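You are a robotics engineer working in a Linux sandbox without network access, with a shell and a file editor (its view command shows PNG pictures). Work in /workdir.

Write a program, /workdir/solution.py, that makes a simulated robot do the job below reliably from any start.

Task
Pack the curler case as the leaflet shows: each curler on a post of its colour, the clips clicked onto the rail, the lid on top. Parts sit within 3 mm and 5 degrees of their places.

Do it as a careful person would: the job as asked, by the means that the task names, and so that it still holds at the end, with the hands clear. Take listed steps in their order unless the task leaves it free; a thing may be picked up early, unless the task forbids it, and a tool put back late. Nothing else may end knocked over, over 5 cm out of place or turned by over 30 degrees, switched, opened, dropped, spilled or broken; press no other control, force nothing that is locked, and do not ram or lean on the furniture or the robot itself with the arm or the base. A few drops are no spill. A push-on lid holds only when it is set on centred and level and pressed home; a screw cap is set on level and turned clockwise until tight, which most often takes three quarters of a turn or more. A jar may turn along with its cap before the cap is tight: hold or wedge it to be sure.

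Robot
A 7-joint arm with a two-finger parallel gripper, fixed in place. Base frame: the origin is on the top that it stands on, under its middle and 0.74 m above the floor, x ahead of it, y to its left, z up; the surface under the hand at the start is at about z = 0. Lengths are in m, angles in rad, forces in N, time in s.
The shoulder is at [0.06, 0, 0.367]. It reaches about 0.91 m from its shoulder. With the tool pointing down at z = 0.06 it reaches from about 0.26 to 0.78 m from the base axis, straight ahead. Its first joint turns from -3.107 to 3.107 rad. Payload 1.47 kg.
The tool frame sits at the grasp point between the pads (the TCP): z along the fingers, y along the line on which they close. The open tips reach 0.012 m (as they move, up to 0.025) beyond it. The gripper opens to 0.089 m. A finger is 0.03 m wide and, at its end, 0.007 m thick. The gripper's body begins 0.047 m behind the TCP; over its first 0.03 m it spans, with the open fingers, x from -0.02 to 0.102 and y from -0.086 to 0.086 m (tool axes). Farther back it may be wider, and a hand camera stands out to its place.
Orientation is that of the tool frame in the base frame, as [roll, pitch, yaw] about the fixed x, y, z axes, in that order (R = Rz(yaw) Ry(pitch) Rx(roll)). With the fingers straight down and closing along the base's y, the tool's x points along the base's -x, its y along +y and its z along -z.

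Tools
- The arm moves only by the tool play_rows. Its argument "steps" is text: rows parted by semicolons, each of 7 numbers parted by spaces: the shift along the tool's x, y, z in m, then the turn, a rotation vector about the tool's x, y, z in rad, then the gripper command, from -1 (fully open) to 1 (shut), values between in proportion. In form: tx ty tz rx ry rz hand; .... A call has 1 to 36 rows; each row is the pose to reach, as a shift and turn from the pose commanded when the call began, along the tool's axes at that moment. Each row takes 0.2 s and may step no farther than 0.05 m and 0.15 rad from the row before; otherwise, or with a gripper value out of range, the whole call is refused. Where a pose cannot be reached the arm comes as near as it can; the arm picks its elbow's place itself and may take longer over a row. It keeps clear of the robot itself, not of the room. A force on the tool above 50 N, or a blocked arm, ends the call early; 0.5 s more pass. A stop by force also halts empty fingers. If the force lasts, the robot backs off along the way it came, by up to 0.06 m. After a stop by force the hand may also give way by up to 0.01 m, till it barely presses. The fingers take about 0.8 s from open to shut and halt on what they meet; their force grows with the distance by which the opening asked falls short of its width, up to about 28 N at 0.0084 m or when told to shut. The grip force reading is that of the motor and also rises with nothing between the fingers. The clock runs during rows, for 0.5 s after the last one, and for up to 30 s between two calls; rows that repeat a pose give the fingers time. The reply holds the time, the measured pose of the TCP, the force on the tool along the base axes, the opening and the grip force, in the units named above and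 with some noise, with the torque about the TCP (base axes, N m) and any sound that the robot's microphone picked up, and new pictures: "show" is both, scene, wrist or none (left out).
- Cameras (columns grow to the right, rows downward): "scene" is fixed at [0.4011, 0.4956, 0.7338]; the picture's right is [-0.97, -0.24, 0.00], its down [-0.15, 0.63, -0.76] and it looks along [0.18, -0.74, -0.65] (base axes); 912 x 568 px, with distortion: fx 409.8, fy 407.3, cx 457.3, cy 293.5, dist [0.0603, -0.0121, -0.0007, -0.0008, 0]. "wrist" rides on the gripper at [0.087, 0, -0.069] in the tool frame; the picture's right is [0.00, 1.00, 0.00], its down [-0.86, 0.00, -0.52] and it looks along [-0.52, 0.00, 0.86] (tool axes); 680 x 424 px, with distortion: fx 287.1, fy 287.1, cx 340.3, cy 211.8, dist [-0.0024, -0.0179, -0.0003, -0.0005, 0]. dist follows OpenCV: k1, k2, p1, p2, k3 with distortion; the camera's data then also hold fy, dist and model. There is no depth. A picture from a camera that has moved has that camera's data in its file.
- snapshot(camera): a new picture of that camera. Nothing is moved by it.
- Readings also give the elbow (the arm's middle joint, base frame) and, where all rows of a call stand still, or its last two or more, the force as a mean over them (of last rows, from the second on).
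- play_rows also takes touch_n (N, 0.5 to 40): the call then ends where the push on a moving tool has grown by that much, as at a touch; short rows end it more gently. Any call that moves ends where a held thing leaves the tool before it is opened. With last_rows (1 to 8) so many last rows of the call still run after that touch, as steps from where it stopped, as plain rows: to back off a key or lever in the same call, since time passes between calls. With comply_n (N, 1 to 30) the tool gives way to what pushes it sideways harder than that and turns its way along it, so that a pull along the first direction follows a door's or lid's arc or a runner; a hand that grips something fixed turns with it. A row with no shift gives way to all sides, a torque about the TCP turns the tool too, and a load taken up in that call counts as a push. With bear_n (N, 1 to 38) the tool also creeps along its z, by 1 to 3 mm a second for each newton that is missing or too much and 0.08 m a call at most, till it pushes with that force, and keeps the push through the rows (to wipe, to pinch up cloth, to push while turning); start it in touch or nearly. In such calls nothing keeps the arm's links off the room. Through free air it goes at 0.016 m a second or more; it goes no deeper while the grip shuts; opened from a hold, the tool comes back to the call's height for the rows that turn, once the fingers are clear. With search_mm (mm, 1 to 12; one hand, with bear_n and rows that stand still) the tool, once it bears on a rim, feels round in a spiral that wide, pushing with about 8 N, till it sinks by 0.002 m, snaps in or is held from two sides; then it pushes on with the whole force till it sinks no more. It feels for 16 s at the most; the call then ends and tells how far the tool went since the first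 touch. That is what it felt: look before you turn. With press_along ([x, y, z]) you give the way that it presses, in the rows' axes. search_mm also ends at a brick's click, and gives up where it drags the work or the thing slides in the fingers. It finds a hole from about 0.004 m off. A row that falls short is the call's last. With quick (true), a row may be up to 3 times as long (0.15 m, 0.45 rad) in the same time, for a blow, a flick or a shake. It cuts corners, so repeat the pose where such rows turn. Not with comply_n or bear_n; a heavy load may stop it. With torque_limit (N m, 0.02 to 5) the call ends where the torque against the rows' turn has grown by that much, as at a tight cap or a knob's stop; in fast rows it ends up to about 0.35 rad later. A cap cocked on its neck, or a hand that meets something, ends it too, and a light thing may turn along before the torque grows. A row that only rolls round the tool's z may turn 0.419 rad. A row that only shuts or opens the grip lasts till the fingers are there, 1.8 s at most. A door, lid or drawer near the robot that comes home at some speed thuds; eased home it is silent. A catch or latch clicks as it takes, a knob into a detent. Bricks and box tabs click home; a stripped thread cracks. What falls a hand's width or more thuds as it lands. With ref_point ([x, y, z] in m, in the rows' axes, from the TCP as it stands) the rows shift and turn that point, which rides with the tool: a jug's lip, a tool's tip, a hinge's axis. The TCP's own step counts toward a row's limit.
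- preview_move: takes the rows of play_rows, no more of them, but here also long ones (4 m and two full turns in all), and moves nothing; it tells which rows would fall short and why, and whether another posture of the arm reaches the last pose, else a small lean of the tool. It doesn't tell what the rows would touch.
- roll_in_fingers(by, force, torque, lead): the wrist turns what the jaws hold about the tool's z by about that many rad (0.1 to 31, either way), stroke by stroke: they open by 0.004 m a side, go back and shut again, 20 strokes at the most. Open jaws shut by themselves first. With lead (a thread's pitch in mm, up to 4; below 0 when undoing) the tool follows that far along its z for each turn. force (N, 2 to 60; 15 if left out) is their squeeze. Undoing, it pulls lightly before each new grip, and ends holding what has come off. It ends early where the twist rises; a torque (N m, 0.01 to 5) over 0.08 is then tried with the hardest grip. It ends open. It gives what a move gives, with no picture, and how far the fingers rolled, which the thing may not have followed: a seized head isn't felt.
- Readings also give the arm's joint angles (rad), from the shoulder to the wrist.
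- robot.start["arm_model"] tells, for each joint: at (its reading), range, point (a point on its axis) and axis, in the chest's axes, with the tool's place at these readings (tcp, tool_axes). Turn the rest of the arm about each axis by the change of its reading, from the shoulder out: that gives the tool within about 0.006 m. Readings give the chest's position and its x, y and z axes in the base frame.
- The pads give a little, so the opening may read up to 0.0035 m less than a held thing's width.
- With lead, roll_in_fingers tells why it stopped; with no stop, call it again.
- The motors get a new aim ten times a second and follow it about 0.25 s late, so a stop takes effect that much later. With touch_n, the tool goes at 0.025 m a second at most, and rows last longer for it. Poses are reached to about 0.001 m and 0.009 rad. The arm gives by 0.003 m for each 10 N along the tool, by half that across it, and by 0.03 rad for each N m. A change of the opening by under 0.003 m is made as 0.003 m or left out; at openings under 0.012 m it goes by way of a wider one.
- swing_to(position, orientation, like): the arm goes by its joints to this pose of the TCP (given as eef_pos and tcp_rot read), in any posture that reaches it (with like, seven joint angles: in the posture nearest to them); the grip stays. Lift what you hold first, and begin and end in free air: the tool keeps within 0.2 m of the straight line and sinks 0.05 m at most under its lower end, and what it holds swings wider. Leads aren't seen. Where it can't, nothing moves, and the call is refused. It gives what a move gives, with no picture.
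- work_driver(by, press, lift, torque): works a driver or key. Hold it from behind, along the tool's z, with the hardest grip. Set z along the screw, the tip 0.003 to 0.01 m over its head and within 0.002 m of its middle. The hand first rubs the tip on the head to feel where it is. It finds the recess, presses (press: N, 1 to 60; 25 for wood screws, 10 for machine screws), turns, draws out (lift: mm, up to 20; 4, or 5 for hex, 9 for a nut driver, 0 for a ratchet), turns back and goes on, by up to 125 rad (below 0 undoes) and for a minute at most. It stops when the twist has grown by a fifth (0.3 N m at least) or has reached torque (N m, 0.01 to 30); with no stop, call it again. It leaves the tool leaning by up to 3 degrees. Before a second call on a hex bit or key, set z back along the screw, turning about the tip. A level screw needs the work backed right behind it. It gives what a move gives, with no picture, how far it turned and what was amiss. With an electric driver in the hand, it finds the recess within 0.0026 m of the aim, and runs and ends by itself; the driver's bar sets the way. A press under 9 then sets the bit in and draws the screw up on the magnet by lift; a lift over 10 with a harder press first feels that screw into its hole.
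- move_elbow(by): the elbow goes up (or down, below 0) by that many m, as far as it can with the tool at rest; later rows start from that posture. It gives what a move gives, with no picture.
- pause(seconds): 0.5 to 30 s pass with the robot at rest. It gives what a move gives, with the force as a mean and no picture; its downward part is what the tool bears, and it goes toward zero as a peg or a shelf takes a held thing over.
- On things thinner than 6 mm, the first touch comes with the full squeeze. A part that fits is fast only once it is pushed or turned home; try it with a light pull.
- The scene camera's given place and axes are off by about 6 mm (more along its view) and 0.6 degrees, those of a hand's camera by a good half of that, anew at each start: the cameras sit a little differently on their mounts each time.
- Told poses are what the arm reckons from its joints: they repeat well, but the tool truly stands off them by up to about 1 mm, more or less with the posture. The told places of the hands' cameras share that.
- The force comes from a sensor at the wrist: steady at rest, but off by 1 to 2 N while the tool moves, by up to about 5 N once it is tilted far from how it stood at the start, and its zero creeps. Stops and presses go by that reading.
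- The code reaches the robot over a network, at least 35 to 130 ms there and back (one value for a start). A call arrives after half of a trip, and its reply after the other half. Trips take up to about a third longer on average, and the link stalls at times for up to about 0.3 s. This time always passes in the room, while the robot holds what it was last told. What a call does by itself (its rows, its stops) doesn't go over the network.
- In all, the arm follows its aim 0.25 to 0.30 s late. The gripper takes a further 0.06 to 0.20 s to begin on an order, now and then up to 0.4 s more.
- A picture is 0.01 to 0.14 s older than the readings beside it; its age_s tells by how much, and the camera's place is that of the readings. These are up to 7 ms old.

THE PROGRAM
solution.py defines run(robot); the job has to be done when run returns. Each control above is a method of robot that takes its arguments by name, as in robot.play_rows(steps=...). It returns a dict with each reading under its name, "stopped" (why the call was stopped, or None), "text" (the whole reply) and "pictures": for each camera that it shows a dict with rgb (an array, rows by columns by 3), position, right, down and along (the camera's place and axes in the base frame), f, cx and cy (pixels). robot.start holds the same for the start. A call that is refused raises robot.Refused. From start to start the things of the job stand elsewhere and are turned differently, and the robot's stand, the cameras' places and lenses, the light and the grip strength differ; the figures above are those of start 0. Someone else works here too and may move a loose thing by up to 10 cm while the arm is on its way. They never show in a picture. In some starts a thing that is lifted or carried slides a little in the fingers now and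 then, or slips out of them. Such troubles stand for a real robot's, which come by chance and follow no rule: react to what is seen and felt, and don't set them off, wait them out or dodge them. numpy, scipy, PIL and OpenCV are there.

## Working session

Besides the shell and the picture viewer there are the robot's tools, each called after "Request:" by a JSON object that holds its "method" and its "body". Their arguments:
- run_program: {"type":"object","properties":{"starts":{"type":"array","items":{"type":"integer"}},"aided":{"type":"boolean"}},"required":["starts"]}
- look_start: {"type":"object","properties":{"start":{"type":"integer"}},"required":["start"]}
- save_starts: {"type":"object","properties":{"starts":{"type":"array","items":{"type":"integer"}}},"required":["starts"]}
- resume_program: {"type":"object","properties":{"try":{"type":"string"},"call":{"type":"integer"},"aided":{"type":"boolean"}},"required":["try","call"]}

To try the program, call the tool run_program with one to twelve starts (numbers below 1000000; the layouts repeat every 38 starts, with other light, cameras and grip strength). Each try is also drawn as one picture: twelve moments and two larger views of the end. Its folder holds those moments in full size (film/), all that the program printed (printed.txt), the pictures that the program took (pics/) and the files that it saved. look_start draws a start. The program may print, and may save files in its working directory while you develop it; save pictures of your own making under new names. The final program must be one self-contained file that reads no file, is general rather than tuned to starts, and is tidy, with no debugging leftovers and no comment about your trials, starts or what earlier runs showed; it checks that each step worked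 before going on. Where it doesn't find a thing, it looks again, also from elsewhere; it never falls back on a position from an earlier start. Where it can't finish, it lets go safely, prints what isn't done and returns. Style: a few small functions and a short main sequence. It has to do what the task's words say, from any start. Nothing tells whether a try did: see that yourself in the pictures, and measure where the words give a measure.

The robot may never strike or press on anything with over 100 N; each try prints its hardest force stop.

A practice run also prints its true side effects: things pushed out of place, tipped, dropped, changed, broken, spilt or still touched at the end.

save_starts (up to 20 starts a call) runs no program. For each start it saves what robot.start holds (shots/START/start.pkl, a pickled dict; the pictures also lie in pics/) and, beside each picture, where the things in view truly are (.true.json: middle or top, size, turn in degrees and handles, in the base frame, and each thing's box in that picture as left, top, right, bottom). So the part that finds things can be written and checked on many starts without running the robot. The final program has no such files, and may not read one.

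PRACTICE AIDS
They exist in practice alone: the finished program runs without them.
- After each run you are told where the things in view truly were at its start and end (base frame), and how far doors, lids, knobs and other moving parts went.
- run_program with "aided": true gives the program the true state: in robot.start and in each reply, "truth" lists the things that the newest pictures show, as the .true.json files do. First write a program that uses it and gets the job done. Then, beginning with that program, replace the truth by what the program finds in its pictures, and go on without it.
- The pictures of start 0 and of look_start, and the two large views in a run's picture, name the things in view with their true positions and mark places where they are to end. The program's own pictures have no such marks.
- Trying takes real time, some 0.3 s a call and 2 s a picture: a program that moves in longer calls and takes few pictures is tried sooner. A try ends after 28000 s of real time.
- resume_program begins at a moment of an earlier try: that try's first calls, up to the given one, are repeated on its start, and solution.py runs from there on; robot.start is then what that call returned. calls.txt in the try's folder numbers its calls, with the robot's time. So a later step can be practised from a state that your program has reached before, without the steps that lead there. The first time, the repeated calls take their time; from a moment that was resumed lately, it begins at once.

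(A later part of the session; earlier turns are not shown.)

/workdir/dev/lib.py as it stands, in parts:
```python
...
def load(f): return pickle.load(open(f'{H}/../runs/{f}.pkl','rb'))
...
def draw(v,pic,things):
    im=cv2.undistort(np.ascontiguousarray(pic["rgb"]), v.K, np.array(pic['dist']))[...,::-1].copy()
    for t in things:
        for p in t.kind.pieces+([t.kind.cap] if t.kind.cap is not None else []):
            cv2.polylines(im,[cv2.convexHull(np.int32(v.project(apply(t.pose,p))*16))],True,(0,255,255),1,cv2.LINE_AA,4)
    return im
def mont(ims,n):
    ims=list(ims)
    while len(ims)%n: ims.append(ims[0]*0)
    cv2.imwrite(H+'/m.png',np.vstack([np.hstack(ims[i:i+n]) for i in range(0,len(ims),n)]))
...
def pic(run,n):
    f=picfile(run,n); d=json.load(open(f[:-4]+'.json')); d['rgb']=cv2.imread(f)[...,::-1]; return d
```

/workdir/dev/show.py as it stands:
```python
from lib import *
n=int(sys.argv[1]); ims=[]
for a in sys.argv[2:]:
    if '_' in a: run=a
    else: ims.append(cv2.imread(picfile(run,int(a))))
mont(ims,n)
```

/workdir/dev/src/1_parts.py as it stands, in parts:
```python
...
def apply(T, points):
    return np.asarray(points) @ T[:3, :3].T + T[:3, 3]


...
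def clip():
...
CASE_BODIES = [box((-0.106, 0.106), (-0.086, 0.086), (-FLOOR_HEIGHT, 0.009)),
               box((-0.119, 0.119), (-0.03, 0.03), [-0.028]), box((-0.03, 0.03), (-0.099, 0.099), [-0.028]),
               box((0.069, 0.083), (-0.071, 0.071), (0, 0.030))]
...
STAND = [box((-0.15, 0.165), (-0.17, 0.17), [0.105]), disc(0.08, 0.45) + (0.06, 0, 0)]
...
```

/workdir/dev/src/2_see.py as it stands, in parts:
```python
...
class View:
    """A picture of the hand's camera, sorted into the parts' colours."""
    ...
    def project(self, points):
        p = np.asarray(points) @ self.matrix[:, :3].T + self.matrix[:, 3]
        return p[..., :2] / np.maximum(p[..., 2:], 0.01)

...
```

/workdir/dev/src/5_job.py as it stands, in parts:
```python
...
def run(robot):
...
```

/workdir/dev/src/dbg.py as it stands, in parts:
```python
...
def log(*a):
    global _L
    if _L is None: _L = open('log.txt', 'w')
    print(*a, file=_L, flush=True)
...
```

```bash
cd /workdir; grep -h -A1 "left the tool" runs/00[78]*/printed.txt | cut -c1-330 | head -12
```

```text
   ! 113.3 ['stopped in row 3: the held thing left the tool; the commanded pose is now the measured one']
u5 inhand [  0.9   3.3 144.8] 1 gap 0.0 21.2 ['stopped in row 3: the held thing left the tool; the commanded pose is now the measured one']
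u6 inhand [ 0.8  0.2 30.8] 0 gap 0.0317 28.2 []
--
   ! 48.8 ['stopped in row 3: the held thing left the tool; the commanded pose is now the measured one']
u2 inhand [  1.2 -12.9 118.5] 90 gap 0.0 12.0 ['stopped in row 3: the held thing left the tool; the commanded pose is now the measured one']
u3 inhand [-0.9  0.4 29.7] 1 gap 0.0377 26.9 []
--
   ! 347.5 ['stopped in row 3: the held thing left the tool; the commanded pose is now the measured one']
lu inhand [ -0.7   1.2 178.1] 0 gap 0.0 21.6 ['stopped in row 3: the held thing left the tool; the commanded pose is now the measured one']
```

```bash
cd /workdir
cat > dev/summ.sh <<'E'
#!/bin/sh
# short summary of the logs of runs
cd /workdir/runs
for d in "$@"; do echo "== $d"; grep -n '!!\|stopped\|SHOWS False\|STAND\|LAY\|heard: [^s]\|search_mm\|HOLD.*slide.*[1-9]' $d/log.txt | grep -v 'no way there\|take_step\|!! deliver' | sed 's/mean force: [^|]*//; s/; the commanded pose is now the measured one//; s/ j \[[^]]*\]//' | cut -c1-200; done
E
chmod +x dev/summ.sh
```

```text
(no output)
```

Request:
{"method": "run_program", "body": {"starts": [7,8,10,11,13,14], "aided": true}}

```text
start 7: the program ran to its end; ended at 715 s after 364 calls; force stops 0; side effects: none; picture: runs/012_start7/film.png
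truly, at the start (base frame, m): large purple curler middle [0.339, 0.114, 0.045], turned 135.0 degrees; large purple curler middle [0.384, -0.033, 0.045], turned 135.0 degrees; large purple curler middle [0.285, -0.036, 0.045], turned 135.0 degrees; medium teal curler middle [0.435, 0.018, 0.045], turned 135.0 degrees; medium teal curler middle [0.288, 0.063, 0.045], turned 135.0 degrees; medium teal curler middle [0.333, -0.084, 0.045], turned 135.0 degrees; small orange curler middle [0.387, 0.066, 0.045], turned 135.0 degrees; small orange curler middle [0.336, 0.015, 0.045], turned 135.0 degrees; small orange curler middle [0.237, 0.012, 0.045], turned 135.0 degrees; curler case lid middle [0.614, -0.373, 0.06], turned 135.0 degrees; pink curler clip middle [0.778, -0.311, 0.031], turned 135.0 degrees; pink curler clip middle [0.737, -0.27, 0.031], turned 135.0 degrees; pink curler clip middle [0.696, -0.229, 0.031], turned 135.0 degrees; pink curler clip middle [0.655, -0.188, 0.031], turned 135.0 degrees
truly, at the end (base frame, m): large purple curler middle [0.451, -0.216, 0.079], turned 85.0 degrees; large purple curler middle [0.487, -0.251, 0.079], turned 51.0 degrees; large purple curler middle [0.416, -0.18, 0.079], turned 107.0 degrees; medium teal curler middle [0.522, -0.216, 0.079], turned -134.0 degrees; medium teal curler middle [0.451, -0.145, 0.079], turned 146.0 degrees; medium teal curler middle [0.487, -0.18, 0.079], turned -170.0 degrees; small orange curler middle [0.555, -0.184, 0.079], turned -22.0 degrees; small orange curler middle [0.519, -0.148, 0.079], turned 176.0 degrees; small orange curler middle [0.484, -0.113, 0.079], turned -177.0 degrees; curler case lid middle [0.472, -0.169, 0.094], turned 135.0 degrees; pink curler clip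 middle [0.455, -0.079, 0.074], turned -45.0 degrees; pink curler clip middle [0.431, -0.104, 0.074], turned -45.0 degrees; pink curler clip middle [0.383, -0.152, 0.074], turned -45.0 degrees; pink curler clip middle [0.407, -0.128, 0.074], turned 135.0 degrees; curler case middle [0.473, -0.169, 0.051], turned 135.0 degrees; roller case work board middle [0.474, -0.17, 0.009], turned 135.0 degrees
Looking again: the clip is no longer where it was
The case is packed.

start 8: the program ran to its end; ended at 726 s after 359 calls; force stops 0; side effects: none; picture: runs/012_start8/film.png
truly, at the start (base frame, m): large purple curler middle [0.339, 0.114, 0.045], turned 135.0 degrees; large purple curler middle [0.384, -0.033, 0.045], turned 135.0 degrees; large purple curler middle [0.285, -0.036, 0.045], turned 135.0 degrees; medium teal curler middle [0.435, 0.018, 0.045], turned 135.0 degrees; medium teal curler middle [0.288, 0.063, 0.045], turned 135.0 degrees; medium teal curler middle [0.333, -0.084, 0.045], turned 135.0 degrees; small orange curler middle [0.387, 0.066, 0.045], turned 135.0 degrees; small orange curler middle [0.336, 0.015, 0.045], turned 135.0 degrees; small orange curler middle [0.237, 0.012, 0.045], turned 135.0 degrees; curler case lid middle [0.614, -0.373, 0.06], turned 135.0 degrees; pink curler clip middle [0.778, -0.311, 0.031], turned 135.0 degrees; pink curler clip middle [0.737, -0.27, 0.031], turned 135.0 degrees; pink curler clip middle [0.696, -0.229, 0.031], turned 135.0 degrees; pink curler clip middle [0.655, -0.188, 0.031], turned 135.0 degrees; curler case middle [0.474, -0.17, 0.051], turned 135.0 degrees; roller case work board middle [0.474, -0.17, 0.009], turned 135.0 degrees
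truly, at the end (base frame, m): large purple curler middle [0.451, -0.216, 0.079], turned 84.0 degrees; large purple curler middle [0.487, -0.251, 0.079], turned 49.0 degrees; large purple curler middle [0.416, -0.18, 0.079], turned 113.0 degrees; medium teal curler middle [0.522, -0.216, 0.079], turned 43.0 degrees; medium teal curler middle [0.452, -0.145, 0.079], turned -166.0 degrees; medium teal curler middle [0.487, -0.18, 0.079], turned -169.0 degrees; small orange curler middle [0.555, -0.183, 0.079], turned 5.0 degrees; small orange curler middle [0.519, -0.148, 0.079], turned 1.0 degrees; small orange curler middle [0.484, -0.112, 0.079], turned 180.0 degrees; curler case lid middle [0.473, -0.169, 0.094], turned 135.0 degrees; pink curler clip middle [0.456, -0.079, 0.074], turned -45.0 degrees; pink curler clip middle [0.431, -0.103, 0.074], turned -45.0 degrees; pink curler clip middle [0.383, -0.151, 0.074], turned 135.0 degrees; pink curler clip middle [0.407, -0.127, 0.074], turned 135.0 degrees; curler case middle [0.473, -0.169, 0.051], turned 135.0 degrees; roller case work board middle [0.474, -0.17, 0.009], turned 135.0 degrees
Looking again: stopped in row 10: the held thing left the tool; the commanded pose is now the measured one
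The case is packed.

start 10: the program ran to its end; ended at 655 s after 306 calls; force stops 0; side effects: none; picture: runs/012_start10/film.png
truly, at the start (base frame, m): large purple curler middle [0.339, 0.114, 0.045], turned 135.0 degrees; large purple curler middle [0.384, -0.033, 0.045], turned 135.0 degrees; large purple curler middle [0.285, -0.036, 0.045], turned 135.0 degrees; medium teal curler middle [0.435, 0.018, 0.045], turned 135.0 degrees; medium teal curler middle [0.288, 0.063, 0.045], turned 135.0 degrees; medium teal curler middle [0.333, -0.084, 0.045], turned 135.0 degrees; small orange curler middle [0.387, 0.066, 0.045], turned 135.0 degrees; small orange curler middle [0.336, 0.015, 0.045], turned 135.0 degrees; small orange curler middle [0.237, 0.012, 0.045], turned 135.0 degrees; curler case lid middle [0.614, -0.373, 0.06], turned 135.0 degrees; pink curler clip middle [0.778, -0.311, 0.031], turned 135.0 degrees; pink curler clip middle [0.737, -0.27, 0.031], turned 135.0 degrees; pink curler clip middle [0.696, -0.229, 0.031], turned 135.0 degrees; pink curler clip middle [0.655, -0.188, 0.031], turned 135.0 degrees; curler case middle [0.474, -0.17, 0.051], turned 135.0 degrees; roller case work board middle [0.474, -0.17, 0.009], turned 135.0 degrees
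truly, at the end (base frame, m): large purple curler middle [0.339, 0.114, 0.045], turned 135.0 degrees; large purple curler middle [0.447, -0.19, 0.083], turned 82.0 degrees; large purple curler middle [0.285, -0.036, 0.045], turned 135.0 degrees; medium teal curler middle [0.433, 0.021, 0.045], turned 135.0 degrees; medium teal curler middle [0.288, 0.063, 0.045], turned 135.0 degrees; medium teal curler middle [0.466, -0.018, 0.027], turned -106.0 degrees; small orange curler middle [0.387, 0.066, 0.045], turned 135.0 degrees; small orange curler middle [0.336, 0.015, 0.045], turned 135.0 degrees; small orange curler middle [0.237, 0.012, 0.045], turned 135.0 degrees; curler case lid middle [0.623, -0.351, 0.06], turned 135.0 degrees; pink curler clip middle [0.778, -0.311, 0.031], turned 135.0 degrees; pink curler clip middle [0.737, -0.27, 0.031], turned 135.0 degrees; pink curler clip middle [0.696, -0.229, 0.031], turned 135.0 degrees; pink curler clip middle [0.655, -0.188, 0.031], turned 135.0 degrees; curler case middle [0.474, -0.17, 0.051], turned 135.0 degrees; roller case work board middle [0.474, -0.17, 0.009], turned 135.0 degrees
Looking again: stopped in row 13: the held thing left the tool; the commanded pose is now the measured one
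Looking again: stopped in row 5: the held thing left the tool; the commanded pose is now the measured one
Looking again: the purple curler is no longer where it was
Looking again: the purple curler is no longer where it was
Looking again: the purple curler is no longer where it was
Not packed: purple curler, purple curler, purple curler, teal curler, teal curler, teal curler, orange curler, orange curler, orange curler, clip, clip, clip, clip, lid

start 11: the program ran to its end; ended at 893 s after 453 calls; force stops 0; side effects: none; picture: runs/012_start11/film.png
truly, at the start (base frame, m): large purple curler middle [0.339, 0.114, 0.045], turned 135.0 degrees; large purple curler middle [0.384, -0.033, 0.045], turned 135.0 degrees; large purple curler middle [0.285, -0.036, 0.045], turned 135.0 degrees; medium teal curler middle [0.435, 0.018, 0.045], turned 135.0 degrees; medium teal curler middle [0.288, 0.063, 0.045], turned 135.0 degrees; medium teal curler middle [0.333, -0.084, 0.045], turned 135.0 degrees; small orange curler middle [0.387, 0.066, 0.045], turned 135.0 degrees; small orange curler middle [0.336, 0.015, 0.045], turned 135.0 degrees; small orange curler middle [0.237, 0.012, 0.045], turned 135.0 degrees; curler case lid middle [0.614, -0.373, 0.06], turned 135.0 degrees; pink curler clip middle [0.778, -0.311, 0.031], turned 135.0 degrees; pink curler clip middle [0.737, -0.27, 0.031], turned 135.0 degrees; pink curler clip middle [0.696, -0.229, 0.031], turned 135.0 degrees; pink curler clip middle [0.655, -0.188, 0.031], turned 135.0 degrees; curler case middle [0.474, -0.17, 0.051], turned 135.0 degrees; roller case leaflet middle [0.268, -0.406, 0.133], turned 145.0 degrees
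truly, at the end (base frame, m): large purple curler middle [0.452, -0.216, 0.079], turned 79.0 degrees; large purple curler middle [0.487, -0.251, 0.079], turned 31.0 degrees; large purple curler middle [0.416, -0.18, 0.079], turned 94.0 degrees; medium teal curler middle [0.522, -0.216, 0.079], turned -139.0 degrees; medium teal curler middle [0.452, -0.145, 0.079], turned 142.0 degrees; medium teal curler middle [0.487, -0.18, 0.079], turned -171.0 degrees; small orange curler middle [0.555, -0.183, 0.079], turned -177.0 degrees; small orange curler middle [0.52, -0.148, 0.079], turned 2.0 degrees; small orange curler middle [0.484, -0.113, 0.079], turned -64.0 degrees; curler case lid middle [0.473, -0.169, 0.094], turned 135.0 degrees; pink curler clip middle [0.456, -0.079, 0.074], turned -45.0 degrees; pink curler clip middle [0.432, -0.103, 0.074], turned -45.0 degrees; pink curler clip middle [0.383, -0.151, 0.074], turned 135.0 degrees; pink curler clip middle [0.408, -0.127, 0.074], turned 135.0 degrees; curler case middle [0.473, -0.169, 0.051], turned 135.0 degrees; roller case work board middle [0.474, -0.17, 0.009], turned 135.0 degrees
Looking again: stopped in row 5: the held thing left the tool; the commanded pose is now the measured one
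Looking again: something pink has turned up near the orange curler
The case is packed.

start 13: the program ran to its end; ended at 1192 s after 571 calls; force stops 0; side effects: none; picture: runs/012_start13/film.png
truly, at the start (base frame, m): large purple curler middle [0.339, 0.114, 0.045], turned 135.0 degrees; large purple curler middle [0.384, -0.033, 0.045], turned 135.0 degrees; large purple curler middle [0.285, -0.036, 0.045], turned 135.0 degrees; medium teal curler middle [0.435, 0.018, 0.045], turned 135.0 degrees; medium teal curler middle [0.288, 0.063, 0.045], turned 135.0 degrees; medium teal curler middle [0.333, -0.084, 0.045], turned 135.0 degrees; small orange curler middle [0.387, 0.066, 0.045], turned 135.0 degrees; small orange curler middle [0.336, 0.015, 0.045], turned 135.0 degrees; small orange curler middle [0.237, 0.012, 0.045], turned 135.0 degrees; curler case lid middle [0.614, -0.373, 0.06], turned 135.0 degrees; pink curler clip middle [0.778, -0.311, 0.031], turned 135.0 degrees; pink curler clip middle [0.737, -0.27, 0.031], turned 135.0 degrees; pink curler clip middle [0.696, -0.229, 0.031], turned 135.0 degrees; pink curler clip middle [0.655, -0.188, 0.031], turned 135.0 degrees; curler case middle [0.474, -0.17, 0.051], turned 135.0 degrees; roller case work board middle [0.474, -0.17, 0.009], turned 135.0 degrees
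truly, at the end (base frame, m): large purple curler middle [0.487, -0.251, 0.079], turned 140.0 degrees; large purple curler middle [0.416, -0.18, 0.079], turned 135.0 degrees; large purple curler middle [0.452, -0.216, 0.079], turned 45.0 degrees; medium teal curler middle [0.522, -0.216, 0.079], turned -136.0 degrees; medium teal curler middle [0.487, -0.18, 0.079], turned 152.0 degrees; medium teal curler middle [0.452, -0.145, 0.079], turned -49.0 degrees; small orange curler middle [0.555, -0.183, 0.079], turned -19.0 degrees; small orange curler middle [0.519, -0.148, 0.079], turned 179.0 degrees; small orange curler middle [0.484, -0.112, 0.079], turned -180.0 degrees; curler case lid middle [0.472, -0.169, 0.094], turned 135.0 degrees; pink curler clip middle [0.456, -0.079, 0.074], turned -45.0 degrees; pink curler clip middle [0.432, -0.103, 0.074], turned -45.0 degrees; pink curler clip middle [0.384, -0.151, 0.074], turned 135.0 degrees; pink curler clip middle [0.408, -0.127, 0.074], turned 135.0 degrees; curler case middle [0.473, -0.169, 0.051], turned 135.0 degrees; roller case work board middle [0.474, -0.17, 0.009], turned 135.0 degrees
Looking again: stopped in row 8: the held thing left the tool; the commanded pose is now the measured one
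The case is packed.

start 14: the program ran to its end; ended at 730 s after 364 calls; force stops 0; side effects: none; picture: runs/012_start14/film.png
truly, at the start (base frame, m): large purple curler middle [0.339, 0.114, 0.045], turned 135.0 degrees; large purple curler middle [0.384, -0.033, 0.045], turned 135.0 degrees; large purple curler middle [0.285, -0.036, 0.045], turned 135.0 degrees; medium teal curler middle [0.435, 0.018, 0.045], turned 135.0 degrees; medium teal curler middle [0.288, 0.063, 0.045], turned 135.0 degrees; medium teal curler middle [0.333, -0.084, 0.045], turned 135.0 degrees; small orange curler middle [0.387, 0.066, 0.045], turned 135.0 degrees; small orange curler middle [0.336, 0.015, 0.045], turned 135.0 degrees; small orange curler middle [0.237, 0.012, 0.045], turned 135.0 degrees; curler case lid middle [0.614, -0.373, 0.06], turned 135.0 degrees; pink curler clip middle [0.778, -0.311, 0.031], turned 135.0 degrees; pink curler clip middle [0.737, -0.27, 0.031], turned 135.0 degrees; pink curler clip middle [0.696, -0.229, 0.031], turned 135.0 degrees; pink curler clip middle [0.655, -0.188, 0.031], turned 135.0 degrees
truly, at the end (base frame, m): large purple curler middle [0.452, -0.216, 0.079], turned 62.0 degrees; large purple curler middle [0.487, -0.251, 0.079], turned 47.0 degrees; large purple curler middle [0.416, -0.18, 0.079], turned 108.0 degrees; medium teal curler middle [0.523, -0.215, 0.079], turned -135.0 degrees; medium teal curler middle [0.452, -0.145, 0.079], turned 148.0 degrees; medium teal curler middle [0.487, -0.18, 0.079], turned -171.0 degrees; small orange curler middle [0.555, -0.183, 0.079], turned -180.0 degrees; small orange curler middle [0.52, -0.148, 0.079], turned 8.0 degrees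; small orange curler middle [0.484, -0.112, 0.079], turned -180.0 degrees; curler case lid middle [0.472, -0.169, 0.094], turned 135.0 degrees; pink curler clip middle [0.456, -0.079, 0.074], turned -45.0 degrees; pink curler clip middle [0.432, -0.103, 0.074], turned -45.0 degrees; pink curler clip middle [0.383, -0.151, 0.074], turned 135.0 degrees; pink curler clip middle [0.407, -0.127, 0.074], turned 135.0 degrees; curler case middle [0.473, -0.169, 0.051], turned 135.0 degrees; roller case work board middle [0.474, -0.17, 0.009], turned 135.0 degrees
Looking again: the purple curler is no longer where it was
The case is packed.
```

```bash
cd /workdir; dev/summ.sh 012_start7 012_start8 012_start10 012_start11 012_start13 012_start14
```

```text
== 012_start7
94:  HOLD purple [ 453.2 -217.5  161.4] tilt 0.2 yaw -60.1  ERR [ 0.2 -0.5 -0.6] true tilt 0 yaw 84.0 slide [ 0. -0. -3. -0. -0. -0.]
296:!! recheck Trouble: the clip is no longer where it was
297:!! pick_up Trouble: the clip is no longer where it was
== 012_start8
94:  HOLD purple [ 452.  -215.7  159.9] tilt 0.2 yaw -60.3  ERR [ 0.   0.3 -0.1] true tilt 0 yaw 84.0 slide [-0.  -0.  -4.7 -0.  -0.  -0. ]
218:    c155 t313 r10  [389.2  66.4 192.3] F [-0.1, -0.3, 0.0] gap 0.0 | heard: thud | stopped in row 10: the held thing left the tool
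== 012_start10
67:    c46 t101 r16  [ 485.5 -230.4  189.9] F [0.4, 0.1, -0.1] gap 0.0 stopped in row 13: the held thing left the tool
127:     [335. -86.  71.] hd -24 p -6 r 0 -> [513. -28.  71.] hd 46 p -6 r 0 STAND
141:  HOLD teal c [511.  -29.3 174.4] tilt 0.2 yaw 45.9  ERR [ 0.   1.7 -0.6] true tilt 0 yaw -155.0 slide [ 0.   0.   1.2  0.   0.  -0. ]
171:     [512. -30.  71.] hd -136 p 0 r 0 -> [511. -30.  71.] hd -134 p 0 r 0 STAND
218:     [512. -30.  71.] hd -140 p 0 r 0 -> [511. -30.  71.] hd -134 p 0 r 0 STAND
232:    c134 t295 r11  [511.6 -29.7 144.9] F [0.3, 0.6, 0.3] gap 0.0 stopped in row 5: the held thing left the tool
311:     [ 485. -177.  106.] hd -158 p 62 r 1 -> [ 451. -320.   71.] hd -134 p 0 r 0 STAND
318:!! recheck Trouble: the purple curler is no longer where it was
319:!! pick_up Trouble: the purple curler is no longer where it was
399:     [ 487. -172.  116.] hd 17 p -35 r 4 -> [ 451. -320.   71.] hd 46 p 0 r 0 STAND
403:!! recheck Trouble: the purple curler is no longer where it was
404:!! pick_up Trouble: the purple curler is no longer where it was
485:     [ 485. -175.  113.] hd 21 p -57 r 1 -> [ 451. -320.   71.] hd -119 p 0 r 0 STAND
489:!! recheck Trouble: the purple curler is no longer where it was
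490:!! pick_up Trouble: the purple curler is no longer where it was
571:     [ 615. -370.  116.] hd -45 p 0 r 0 -> [ 621. -346.  116.] hd -44 p 0 r 0 STAND
587:  HOLD lid    [ 620.8 -346.1  177.1] tilt 0.1 yaw -44.3  ERR [ 0.8  1.9 -3.9] true tilt 0 yaw 135.0 slide [ 0.   0.  -9.5 -0.  -0.  -0. ]
== 012_start11
68:  HOLD purple [ 488.6 -251.3  167.8] tilt 0.0 yaw -89.9  ERR [-0.4 -1.3  1.8] true tilt 0 yaw 31.0 slide [ 0.  -0.   1.5  0.  -0.  -0. ]
248:  HOLD orange [ 519.9 -149.1  166.2] tilt 0.1 yaw -135.0  ERR [-0.1 -0.1  1.2] true tilt 1 yaw 2.0 slide [-0.  -0.   1.5  0.   0.  -0. ]
272:    c195 t384 r15  [337.2 -12.9 191.5] F [-0.5, 0.1, -0.1] gap 0.0 heard: thud | stopped in row 5: the held thing left the tool
321:     [240. -24.  45.] hd -7 p -30 r 0 -> [368.  76.  45.] hd 90 p -30 r 0 LAY
360:     [368.  71.  44.] hd -90 p -30 r 0 -> [ 626. -124.   54.] hd -90 p 60 r 0 STAND
406:!! recheck Trouble: something pink has turned up near the orange curler
407:!! pick_up Trouble: something pink has turned up near the orange curler
576:  HOLD clip   [456.2 -78.4 149.3] tilt 0.1 yaw -45.0  ERR [ 0.2 -0.4  1.3] true tilt 1 yaw -45.0 slide [ 0.  -0.  -1.7  0.  -0.   0. ]
== 012_start13
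65:    c44 t91 r10  [387.6 -33.5 190.8] F [0.1, -0.2, 0.3] gap 0.0 stopped in row 8: the held thing left the tool
225:     [338. -85.  45.] hd -112 p -15 r 0 -> [346. 117.  45.] hd 67 p -15 r 0 LAY
269:     [341. 102.  45.] hd -114 p 15 r 0 -> [354. -52.  45.] hd -113 p 15 r 0 LAY
313:     [358. -44.  45.] hd 67 p 15 r 0 -> [354. -52.  45.] hd -113 p 15 r 0 LAY
362:     [350. -63.  43.] hd -113 p -30 r 0 -> [521. -21.  60.] hd -120 p 60 r 0 STAND
378:  HOLD purple [514.2 -31.5 167.4] tilt 0.4 yaw 60.1  ERR [0.2 0.5 1.4] true tilt 0 yaw -138.0 slide [ 0. -0.  2.  0. -0.  0.]
487:     [276. -93.  43.] hd -116 p -15 r 0 -> [320.  93.  43.] hd -45 p -15 r 0 LAY
529:     [334.  76.  43.] hd -45 p -15 r 0 -> [324.  97.  43.] hd 90 p -15 r 0 LAY
572:     [325. 100.  45.] hd 89 p -45 r 0 -> [519. -15.  57.] hd -105 p 45 r 0 STAND
589:  HOLD teal c [514.5 -32.2 168.7] tilt 0.1 yaw 74.9  ERR [ 0.5 -0.2  3.7] true tilt 0 yaw -50.0 slide [ 0. -0.  3. -0.  0. -0.]
654:  HOLD orange [ 556.7 -183.7  166.9] tilt 0.1 yaw -150.1  ERR [-1.3 -0.7  1.9] true tilt 0 yaw -19.0 slide [-0.  -0.   1.5 -0.   0.   0. ]
814:  HOLD clip   [457.7 -79.8 148.3] tilt 0.2 yaw -45.3  ERR [-0.3  1.2 -0.7] true tilt 0 yaw -45.0 slide [ 0.   0.  -2.2  0.   0.   0. ]
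== 012_start14
69:  HOLD purple [ 488.8 -251.2  167.1] tilt 0.1 yaw -89.7  ERR [-0.2 -0.2  1.1] true tilt 0 yaw 47.0 slide [ 0.  0.  1.  0. -0. -0.]
88:!! recheck Trouble: the purple curler is no longer where it was
89:!! pick_up Trouble: the purple curler is no longer where it was
161:  HOLD purple [ 452.7 -215.7  167.9] tilt 0.3 yaw -74.7  ERR [-0.3 -0.7  1.9] true tilt 0 yaw 62.0 slide [ 0.   0.   1.5 -0.  -0.  -0. ]
214:  HOLD teal c [ 523.2 -215.2  167.2] tilt 0.2 yaw -134.9  ERR [ 0.2 -0.2  1.2] true tilt 0 yaw -135.0 slide [ 0. -0.  1. -0. -0. -0.]
317:  HOLD orange [ 520.4 -147.8  167.3] tilt 0.1 yaw -135.1  ERR [-0.6 -0.8  2.3] true tilt 1 yaw -8.0 slide [ 0.  -0.   1.5  0.  -0.   0. ]
```

View /workdir/runs/012_start10/film.png

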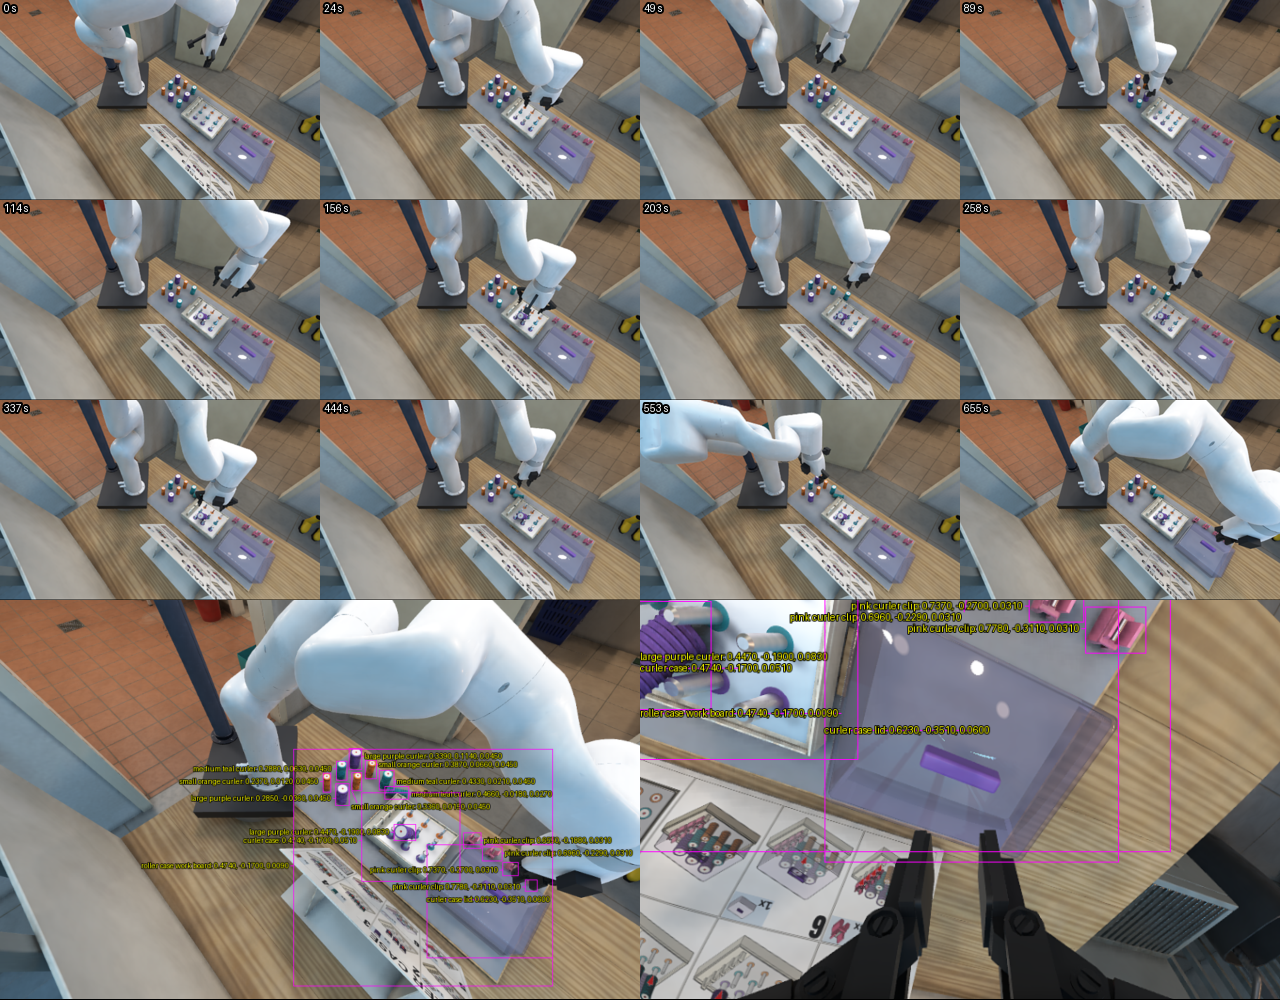

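```bash
cd /workdir; grep -n 'SCAN\|MOVE\|^      purple.*tilt [1-9]\|^      teal.*tilt [1-9]\|RECHECK\|!! re' runs/012_start10/log.txt | cut -c1-170 | sed -n 1,60p; sed -n 60,68p runs/012_start10/log.txt | cut -c1-200; cd dev; python show.py 2 012_start10 23 24 25 19
```

```text
39:SCAN 11s views [8, 9, 10, 11, 12, 13] missing [0, 0, 0, 0, 0] 
54:MOVE 2s #0 cost 0.55 w 37 purple [383.  -32.8  44. ] tilt 0.0 yaw 123.8  ERR [-1.   0.2 -1. ] true tilt 0 yaw 135.0 
59:  RECHECK purple [382.5 -32.3  44. ] tilt 0.0 yaw 123.8  ERR [-1.5  0.7 -1. ] true tilt 0 yaw 135.0 shift 0.7
62:  RECHECK purple [382.8 -32.3  44. ] tilt 0.0 yaw 123.8  ERR [-1.2  0.7 -1. ] true tilt 0 yaw 135.0 shift 0.6
90:SCAN 9s views [16, 17, 18, 19, 20, 21] missing [0, 0, 0, 0, 0] 
92:      purple [ 448.5 -189.5   83.7] tilt 140.8 yaw 27.4  ERR [1.5 0.5 0.7] true tilt 39 yaw 82.0
111:SCAN 1s views [22, 23, 24] missing [0, 0, 0, 0, 0] 
125:      purple [ 449.1 -188.    83.8] tilt 42.1 yaw -156.1  ERR [2.1 2.  0.8] true tilt 39 yaw 82.0
126:MOVE 5s #0 cost 0.55 w 31 teal c [332.5 -85.   44. ] tilt 0.0 yaw 110.7  ERR [-0.5 -1.  -1. ] true tilt 0 yaw 135.0 
131:  RECHECK teal c [332.3 -83.5  44. ] tilt 0.0 yaw 110.7  ERR [-0.7  0.5 -1. ] true tilt 0 yaw 135.0 shift 1.5
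134:  RECHECK teal c [332.  -83.2  44. ] tilt 0.0 yaw 110.7  ERR [-1.   0.8 -1. ] true tilt 0 yaw 135.0 shift 1.8
155:SCAN 0s views [28, 29, 30] missing [0, 0, 0, 0, 0] 
168:      purple [ 449.1 -188.    83.8] tilt 42.1 yaw -156.1  ERR [2.1 2.  0.8] true tilt 39 yaw 82.0
170:MOVE 4s #0 cost 0.02 w 31 teal c [511.6 -30.2  44. ] tilt 0.0 yaw 88.5  ERR [-0.4  0.8 -1. ] true tilt 0 yaw -155.0 
177:  RECHECK teal c [512.1 -29.7  44. ] tilt 0.0 yaw 88.5  ERR [ 0.1  1.3 -1. ] true tilt 0 yaw -155.0 shift 0.7
180:  RECHECK teal c [512.1 -29.2  44. ] tilt 0.0 yaw 88.5  ERR [ 0.1  1.8 -1. ] true tilt 0 yaw -155.0 shift 1.1
202:SCAN 0s views [34, 35, 36] missing [0, 0, 0, 0, 0] 
215:      purple [ 449.1 -188.    83.8] tilt 42.1 yaw -156.1  ERR [2.1 2.  0.8] true tilt 39 yaw 82.0
217:MOVE 4s #0 cost 0.02 w 31 teal c [511.8 -30.3  44. ] tilt 0.0 yaw 145.4  ERR [-0.2  1.7 -1. ] true tilt 0 yaw -153.0 
225:  RECHECK teal c [511.6 -30.6  44. ] tilt 0.0 yaw 145.4  ERR [-0.4  1.4 -1. ] true tilt 0 yaw -153.0 shift 0.4
228:  RECHECK teal c [511.8 -30.3  44. ] tilt 0.0 yaw 145.4  ERR [-0.2  1.7 -1. ] true tilt 0 yaw -153.0 shift 0.0
253:SCAN 9s views [39, 40, 41, 42, 43, 44] missing [0, 0, 0, 0, 0] 
255:      purple [ 448.5 -189.9   84.5] tilt 140.3 yaw 28.6  ERR [1.5 0.1 1.5] true tilt 39 yaw 82.0
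258:      teal c [463.9 -17.4  26. ] tilt 90.0 yaw 163.9  ERR [-2.1  0.6 -1. ] true tilt 90 yaw -106.0
274:SCAN 1s views [45, 46, 47] missing [0, 0, 0, 0, 0] 
278:      teal c [463.9 -17.4  26. ] tilt 90.0 yaw 163.9  ERR [-2.1  0.6 -1. ] true tilt 90 yaw -106.0
288:      purple [ 462.7 -185.2   93.4] tilt 62.4 yaw 21.2  ERR [15.7  4.8 10.4] true tilt 39 yaw 82.0
295:SCAN 1s views [48, 49, 50] missing [0, 0, 0, 0, 0] 
308:      purple [ 462.7 -185.2   93.4] tilt 62.4 yaw 21.2  ERR [15.7  4.8 10.4] true tilt 39 yaw 82.0
309:      teal c [464.4 -17.1  26. ] tilt 90.0 yaw 165.0  ERR [-1.6  0.9 -1. ] true tilt 90 yaw -106.0
310:MOVE 2s #0 cost 0.95 w 37 purple [ 462.7 -185.2   93.4] tilt 62.4 yaw 21.2  ERR [15.7  4.8 10.4] true tilt 39 yaw 82.0 
318:!! recheck Trouble: the purple curler is no longer where it was
341:SCAN 9s views [52, 53, 54, 55, 56, 57] missing [0, 0, 0, 0, 0] 
343:      purple [ 449.  -189.3   83.7] tilt 139.3 yaw 28.1  ERR [2.  0.7 0.7] true tilt 39 yaw 82.0
346:      teal c [463.5 -17.   26. ] tilt 90.0 yaw 164.9  ERR [-2.5  1.  -1. ] true tilt 90 yaw -106.0
362:SCAN 1s views [58, 59, 60] missing [0, 0, 0, 0, 0] 
366:      teal c [463.5 -17.   26. ] tilt 90.0 yaw 164.9  ERR [-2.5  1.  -1. ] true tilt 90 yaw -106.0
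376:      purple [ 472.6 -178.3   93.5] tilt 34.9 yaw 23.5  ERR [25.6 11.7 10.5] true tilt 39 yaw 82.0
383:SCAN 1s views [61, 62, 63] missing [0, 0, 0, 0, 0] 
396:      purple [ 472.6 -178.3   93.5] tilt 34.9 yaw 23.5  ERR [25.6 11.7 10.5] true tilt 39 yaw 82.0
397:      teal c [464.7 -17.4  26. ] tilt 90.0 yaw 165.0  ERR [-1.3  0.6 -1. ] true tilt 90 yaw -106.0
398:MOVE 2s #0 cost 1.06 w 37 purple [ 472.6 -178.3   93.5] tilt 34.9 yaw 23.5  ERR [25.6 11.7 10.5] true tilt 39 yaw 82.0 
403:!! recheck Trouble: the purple curler is no longer where it was
427:SCAN 9s views [65, 66, 67, 68, 69, 70] missing [0, 0, 0, 0, 0] 
429:      purple [ 448.4 -189.7   83.7] tilt 139.7 yaw 26.5  ERR [1.4 0.3 0.7] true tilt 39 yaw 82.0
432:      teal c [462.6 -17.2  26. ] tilt 90.0 yaw 163.9  ERR [-3.4  0.8 -1. ] true tilt 90 yaw -106.0
448:SCAN 0s views [71, 72, 73] missing [0, 0, 0, 0, 0] 
452:      teal c [462.6 -17.2  26. ] tilt 90.0 yaw 163.9  ERR [-3.4  0.8 -1. ] true tilt 90 yaw -106.0
462:      purple [ 464.  -183.4   98. ] tilt 56.7 yaw 22.5  ERR [17.   6.6 15. ] true tilt 39 yaw 82.0
469:SCAN 1s views [74, 75, 76] missing [0, 0, 0, 0, 0] 
482:      purple [ 464.  -183.4   98. ] tilt 56.7 yaw 22.5  ERR [17.   6.6 15. ] true tilt 39 yaw 82.0
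483:      teal c [465.3 -17.6  26. ] tilt 90.0 yaw -15.0  ERR [-0.7  0.4 -1. ] true tilt 90 yaw -106.0
484:MOVE 2s #0 cost 1.01 w 37 purple [ 464.  -183.4   98. ] tilt 56.7 yaw 22.5  ERR [17.   6.6 15. ] true tilt 39 yaw 82.0 
489:!! recheck Trouble: the purple curler is no longer where it was
513:SCAN 10s views [78, 79, 80, 81, 82, 83] missing [0, 0, 0, 0, 0] 
515:      purple [ 448.4 -189.3   83. ] tilt 139.1 yaw 25.6  ERR [1.4 0.7 0. ] true tilt 39 yaw 82.0
518:      teal c [463.  -16.6  26. ] tilt 90.0 yaw 162.6  ERR [-3.   1.4 -1. ] true tilt 90 yaw -106.0
534:SCAN 1s views [84, 85, 86] missing [0, 0, 0, 0, 0] 
538:      teal c [463.  -16.6  26. ] tilt 90.0 yaw 162.6  ERR [-3.   1.4 -1. ] true tilt 90 yaw -106.0
548:      purple [ 447.6 -188.5   83. ] tilt 39.6 yaw -156.4  ERR [0.6 1.5 0. ] true tilt 39 yaw 82.0
    c40 t89 r4 {'touch_n': 6} [384.8 -32.5 111. ] F [0.3, 0.4, 0.2] gap 0.0445 j [ 0.01  2.68 -0.04  0.48 -0.12] mean force: [0.33, 0.43, 0.16]
  look 15
  RECHECK purple [382.8 -32.3  44. ] tilt 0.0 yaw 123.8  ERR [-1.2  0.7 -1. ] true tilt 0 yaw 135.0 shift 0.6
    c42 t92 r4 {'touch_n': 6} [384.7 -31.9  70.6] F [0.2, 0.3, 0.5] gap 0.0445 j [ 0.    2.66 -0.06  0.34 -0.1 ] mean force: [0.18, 0.33, 0.33]
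    c43 t93 r1  [384.7 -31.9  70.7] F [0.3, 0.5, 0.5] gap 0.0377 j [ 0.    2.66 -0.06  0.34 -0.1 ] mean force: [0.21, 0.42, 0.57]
    c44 t95 r7 {'touch_n': 4.5} [385.1 -32.1  78.8] F [0.2, 0.3, -0.6] gap 0.0377 j [ 0.    2.67 -0.06  0.37 -0.1 ] mean force: [0.14, 0.21, -0.58]
    c45 t98 r10  [385.1 -32.6 191. ] F [0.3, 0.4, -0.6] gap 0.0377 j [ 0.01  2.64 -0.02  0.77 -0.13] mean force: [0.06, 0.51, -0.45]
    c46 t101 r16  [ 485.5 -230.4  189.9] F [0.4, 0.1, -0.1] gap 0.0 j [-0.22  2.1   0.2   0.84  0.76] stopped in row 13: the held thing left the tool; the commanded pose is now the measured one
!! deliver Trouble: stopped in row 13: the held thing left the tool; the commanded pose is now the measured one
```

View /workdir/dev/m.png

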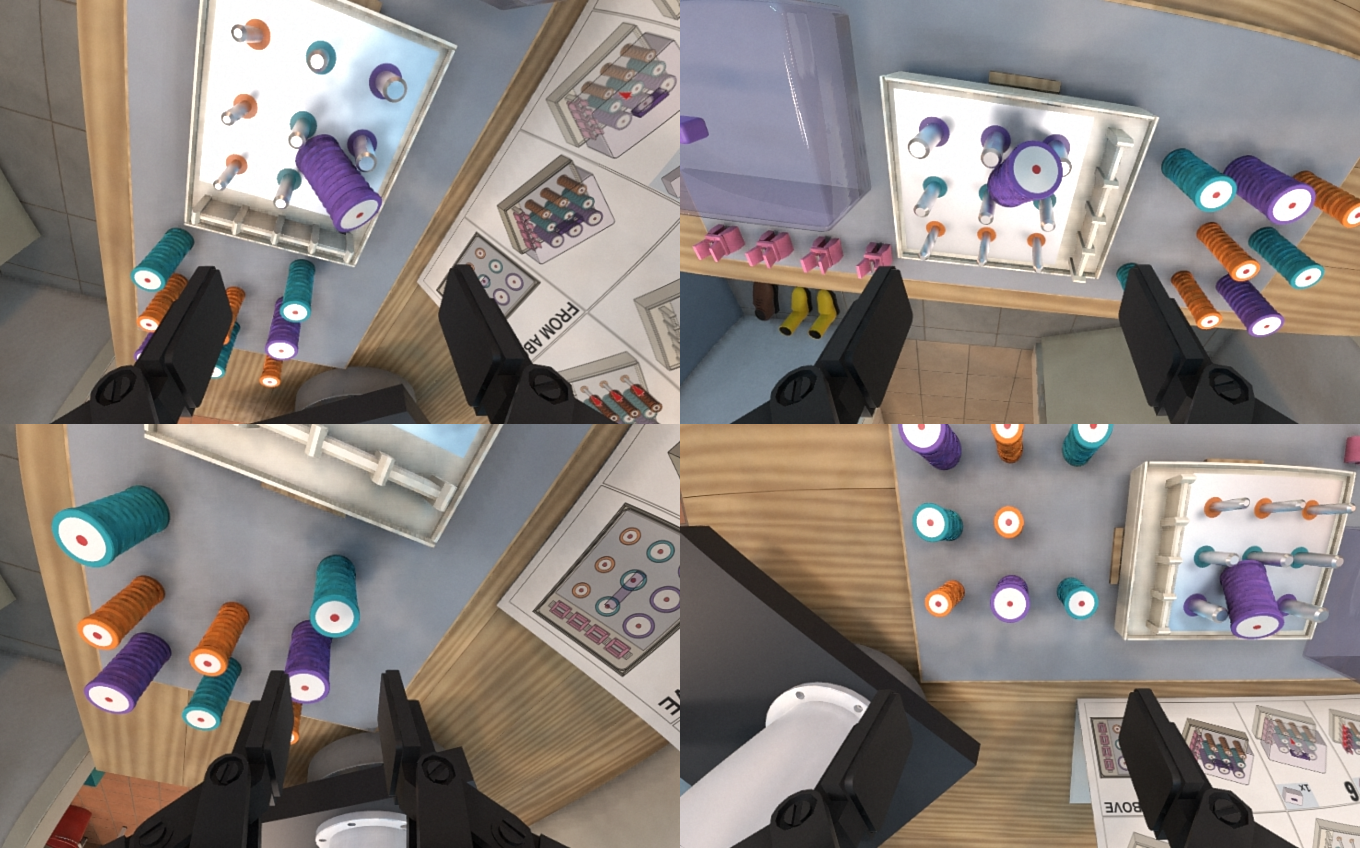

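```bash
cd /workdir
for s in 7 14; do grep -A60 '!! recheck' runs/012_start$s/log.txt | grep -A14 -m1 SCAN | grep "$([ $s = 7 ] && echo clip || echo purple)"; done; echo; awk '/MOVE/{print substr($0,1,130); getline; print} /SCAN/{s=1} /^      .*tilt [1-9]/{print substr($0,1,130)} /HOLD|RECHECK/{print substr($0,1,130)} NR>400{exit}' runs/012_start13/log.txt | tail -32
cd dev; cat > t_a.py <<'E'
from lib import *
S,T=pickle.load(open('../runs/012_start10/states.pkl','rb')); st=S[0][1]
ims=[]
for n in (2,3,5,7):
    p=pic('012_start10',n); v=View(p,st['mount'])
    im=draw(v,p,[]); f=2; im=cv2.resize(im,None,fx=f,fy=f,interpolation=cv2.INTER_CUBIC)
    for b in CASE_BODIES[:1]+CASE_BODIES[3:]:
        cv2.polylines(im,[cv2.convexHull(np.int32((v.project(apply(st['case'],b))*f+.5)*16))],True,(0,0,255),1,cv2.LINE_AA,4)
    c=v.project(st['case'][:3,3])*f; x=int(np.clip(c[0]-340,0,680)); y=int(np.clip(c[1]-280,0,848-560)); ims.append(im[y:y+560,x:x+680])
mont(ims,2)
E
python t_a.py
```

```text
      clip   [ 777.9 -313.4   30.3] tilt 0.0 yaw 133.9  ERR [-0.1 -2.4 -0.7] true tilt 0 yaw 135.0
      clip   [ 737.3 -271.7   30.3] tilt 0.0 yaw 133.9  ERR [ 0.3 -1.7 -0.7] true tilt 0 yaw 135.0
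      clip   [ 695.9 -230.6   30.3] tilt 0.0 yaw -46.1  ERR [-0.1 -1.6 -0.7] true tilt 0 yaw 135.0
      clip   [ 655.8 -190.    30.3] tilt 0.0 yaw -48.0  ERR [ 0.8 -2.  -0.7] true tilt 0 yaw 135.0
      purple [337.3  88.1  45.6] tilt 0.0 yaw 101.8  ERR [-0.7  1.1  0.6] true tilt 0 yaw 135.0
      purple [285.2 -35.9  45.6] tilt 0.0 yaw 163.2  ERR [0.2 0.1 0.6] true tilt 0 yaw 135.0

  HOLD purple [ 490.  -251.5  164.7] tilt 0.1 yaw -0.1  ERR [ 1.   0.5 -0.3] true tilt 0 yaw 139.0 slide [-0. -0. -0. -0. -0.  0.]
MOVE 0s #1 cost 1.34 w 37 purple [286.4 -35.4  45.3] tilt 0.0 yaw -179.1  ERR [1.4 0.6 0.3] true tilt 0 yaw 135.0 
     [291. -33.  72.] hd 31 p -12 r 0 -> [ 456. -221.  106.] hd -60 p -12 r 0 pack
  RECHECK purple [286.4 -36.2  45.3] tilt 0.0 yaw -179.1  ERR [ 1.4 -0.2  0.3] true tilt 0 yaw 135.0 shift 0.8
  RECHECK purple [285.9 -36.2  45.3] tilt 0.0 yaw -179.1  ERR [ 0.9 -0.2  0.3] true tilt 0 yaw 135.0 shift 0.9
  HOLD purple [ 453.6 -215.3  166.1] tilt 0.5 yaw -60.0  ERR [ 0.6 -0.3  0.1] true tilt 1 yaw 44.0 slide [-0. -0.  0. -0. -0. -0.]
MOVE 4s #2 cost 4.47 w 37 purple [342.3 -74.5  30.3] tilt 90.0 yaw -112.0  ERR [1.3 0.5 0.3] true tilt 90 yaw 158.0 
     [338. -85.  45.] hd -112 p -15 r 0 -> [346. 117.  45.] hd 67 p -15 r 0 LAY
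  RECHECK purple [342.3 -74.3  30.3] tilt 90.0 yaw -112.0  ERR [1.3 0.7 0.3] true tilt 90 yaw 158.0 shift 0.2
  RECHECK purple [342.1 -74.8  30.3] tilt 90.0 yaw -112.0  ERR [1.1 0.2 0.3] true tilt 90 yaw 158.0 shift 0.4
  HOLD purple [342.2 106.8 150.4] tilt 90.1 yaw 67.2  ERR [ 0.2 -0.2  0.4] true tilt 90 yaw -23.0 slide [-0.  0.  0.  0. -0. -0.]
      teal c [273.3 -98.5  27.3] tilt 90.0 yaw 63.6  ERR [2.3 1.5 0.3] true tilt 90 yaw -27.0
      purple [342.4 105.   30.3] tilt 90.0 yaw -113.6  ERR [ 0.4 -2.   0.3] true tilt 90 yaw -23.0
MOVE 5s #2 cost 5.16 w 37 purple [342.4 105.   30.3] tilt 90.0 yaw -113.6  ERR [ 0.4 -2.   0.3] true tilt 90 yaw -23.0 
     [341. 102.  45.] hd -114 p 15 r 0 -> [354. -52.  45.] hd -113 p 15 r 0 LAY
  RECHECK purple [342.4 105.5  30.3] tilt 90.0 yaw -112.4  ERR [ 0.4 -1.5  0.3] true tilt 90 yaw -23.0 shift 0.5
  RECHECK purple [341.9 104.5  30.3] tilt 90.0 yaw -112.8  ERR [-0.1 -2.5  0.3] true tilt 90 yaw -23.0 shift 0.7
  HOLD purple [355.4 -48.9 150. ] tilt 89.7 yaw -112.3  ERR [-0.6 -1.9 -0. ] true tilt 90 yaw -23.0 slide [-0.  0.  0. -0.  0. -0.
      teal c [273.3 -98.5  27.3] tilt 90.0 yaw 63.6  ERR [2.3 1.5 0.3] true tilt 90 yaw -27.0
      purple [356.7 -47.2  30.3] tilt 90.0 yaw 67.1  ERR [ 0.7 -0.2  0.3] true tilt 90 yaw -23.0
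MOVE 4s #2 cost 4.52 w 37 purple [356.7 -47.2  30.3] tilt 90.0 yaw 67.1  ERR [ 0.7 -0.2  0.3] true tilt 90 yaw -23.0 
     [358. -44.  45.] hd 67 p 15 r 0 -> [354. -52.  45.] hd -113 p 15 r 0 LAY
  RECHECK purple [356.7 -47.5  30.3] tilt 90.0 yaw 66.2  ERR [ 0.7 -0.5  0.3] true tilt 90 yaw -23.0 shift 0.2
  RECHECK purple [356.7 -47.5  30.3] tilt 90.0 yaw 67.5  ERR [ 0.7 -0.5  0.3] true tilt 90 yaw -23.0 shift 0.2
  HOLD purple [355.2 -49.2 150.7] tilt 90.0 yaw -112.9  ERR [0.2 0.8 0.7] true tilt 90 yaw 157.0 slide [-0. -0.  0. -0. -0.  0.]
      teal c [273.3 -98.5  27.3] tilt 90.0 yaw 63.6  ERR [2.3 1.5 0.3] true tilt 90 yaw -27.0
      purple [355.2 -49.6  30.3] tilt 90.0 yaw -112.9  ERR [ 1.2 -0.6  0.3] true tilt 90 yaw 157.0
MOVE 0s #2 cost 2.18 w 37 purple [355.2 -49.6  30.3] tilt 90.0 yaw -112.9  ERR [ 1.2 -0.6  0.3] true tilt 90 yaw 157.0 
     [350. -63.  43.] hd -113 p -30 r 0 -> [521. -21.  60.] hd -120 p 60 r 0 STAND
  RECHECK purple [355.2 -49.1  30.3] tilt 90.0 yaw -113.8  ERR [ 1.2 -0.1  0.3] true tilt 90 yaw 157.0 shift 0.5
  RECHECK purple [355.2 -49.6  30.3] tilt 90.0 yaw -113.4  ERR [ 1.2 -0.6  0.3] true tilt 90 yaw 157.0 shift 0.0
  HOLD purple [514.2 -31.5 167.4] tilt 0.4 yaw 60.1  ERR [0.2 0.5 1.4] true tilt 0 yaw -138.0 slide [ 0. -0.  2.  0. -0.  0.]
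```

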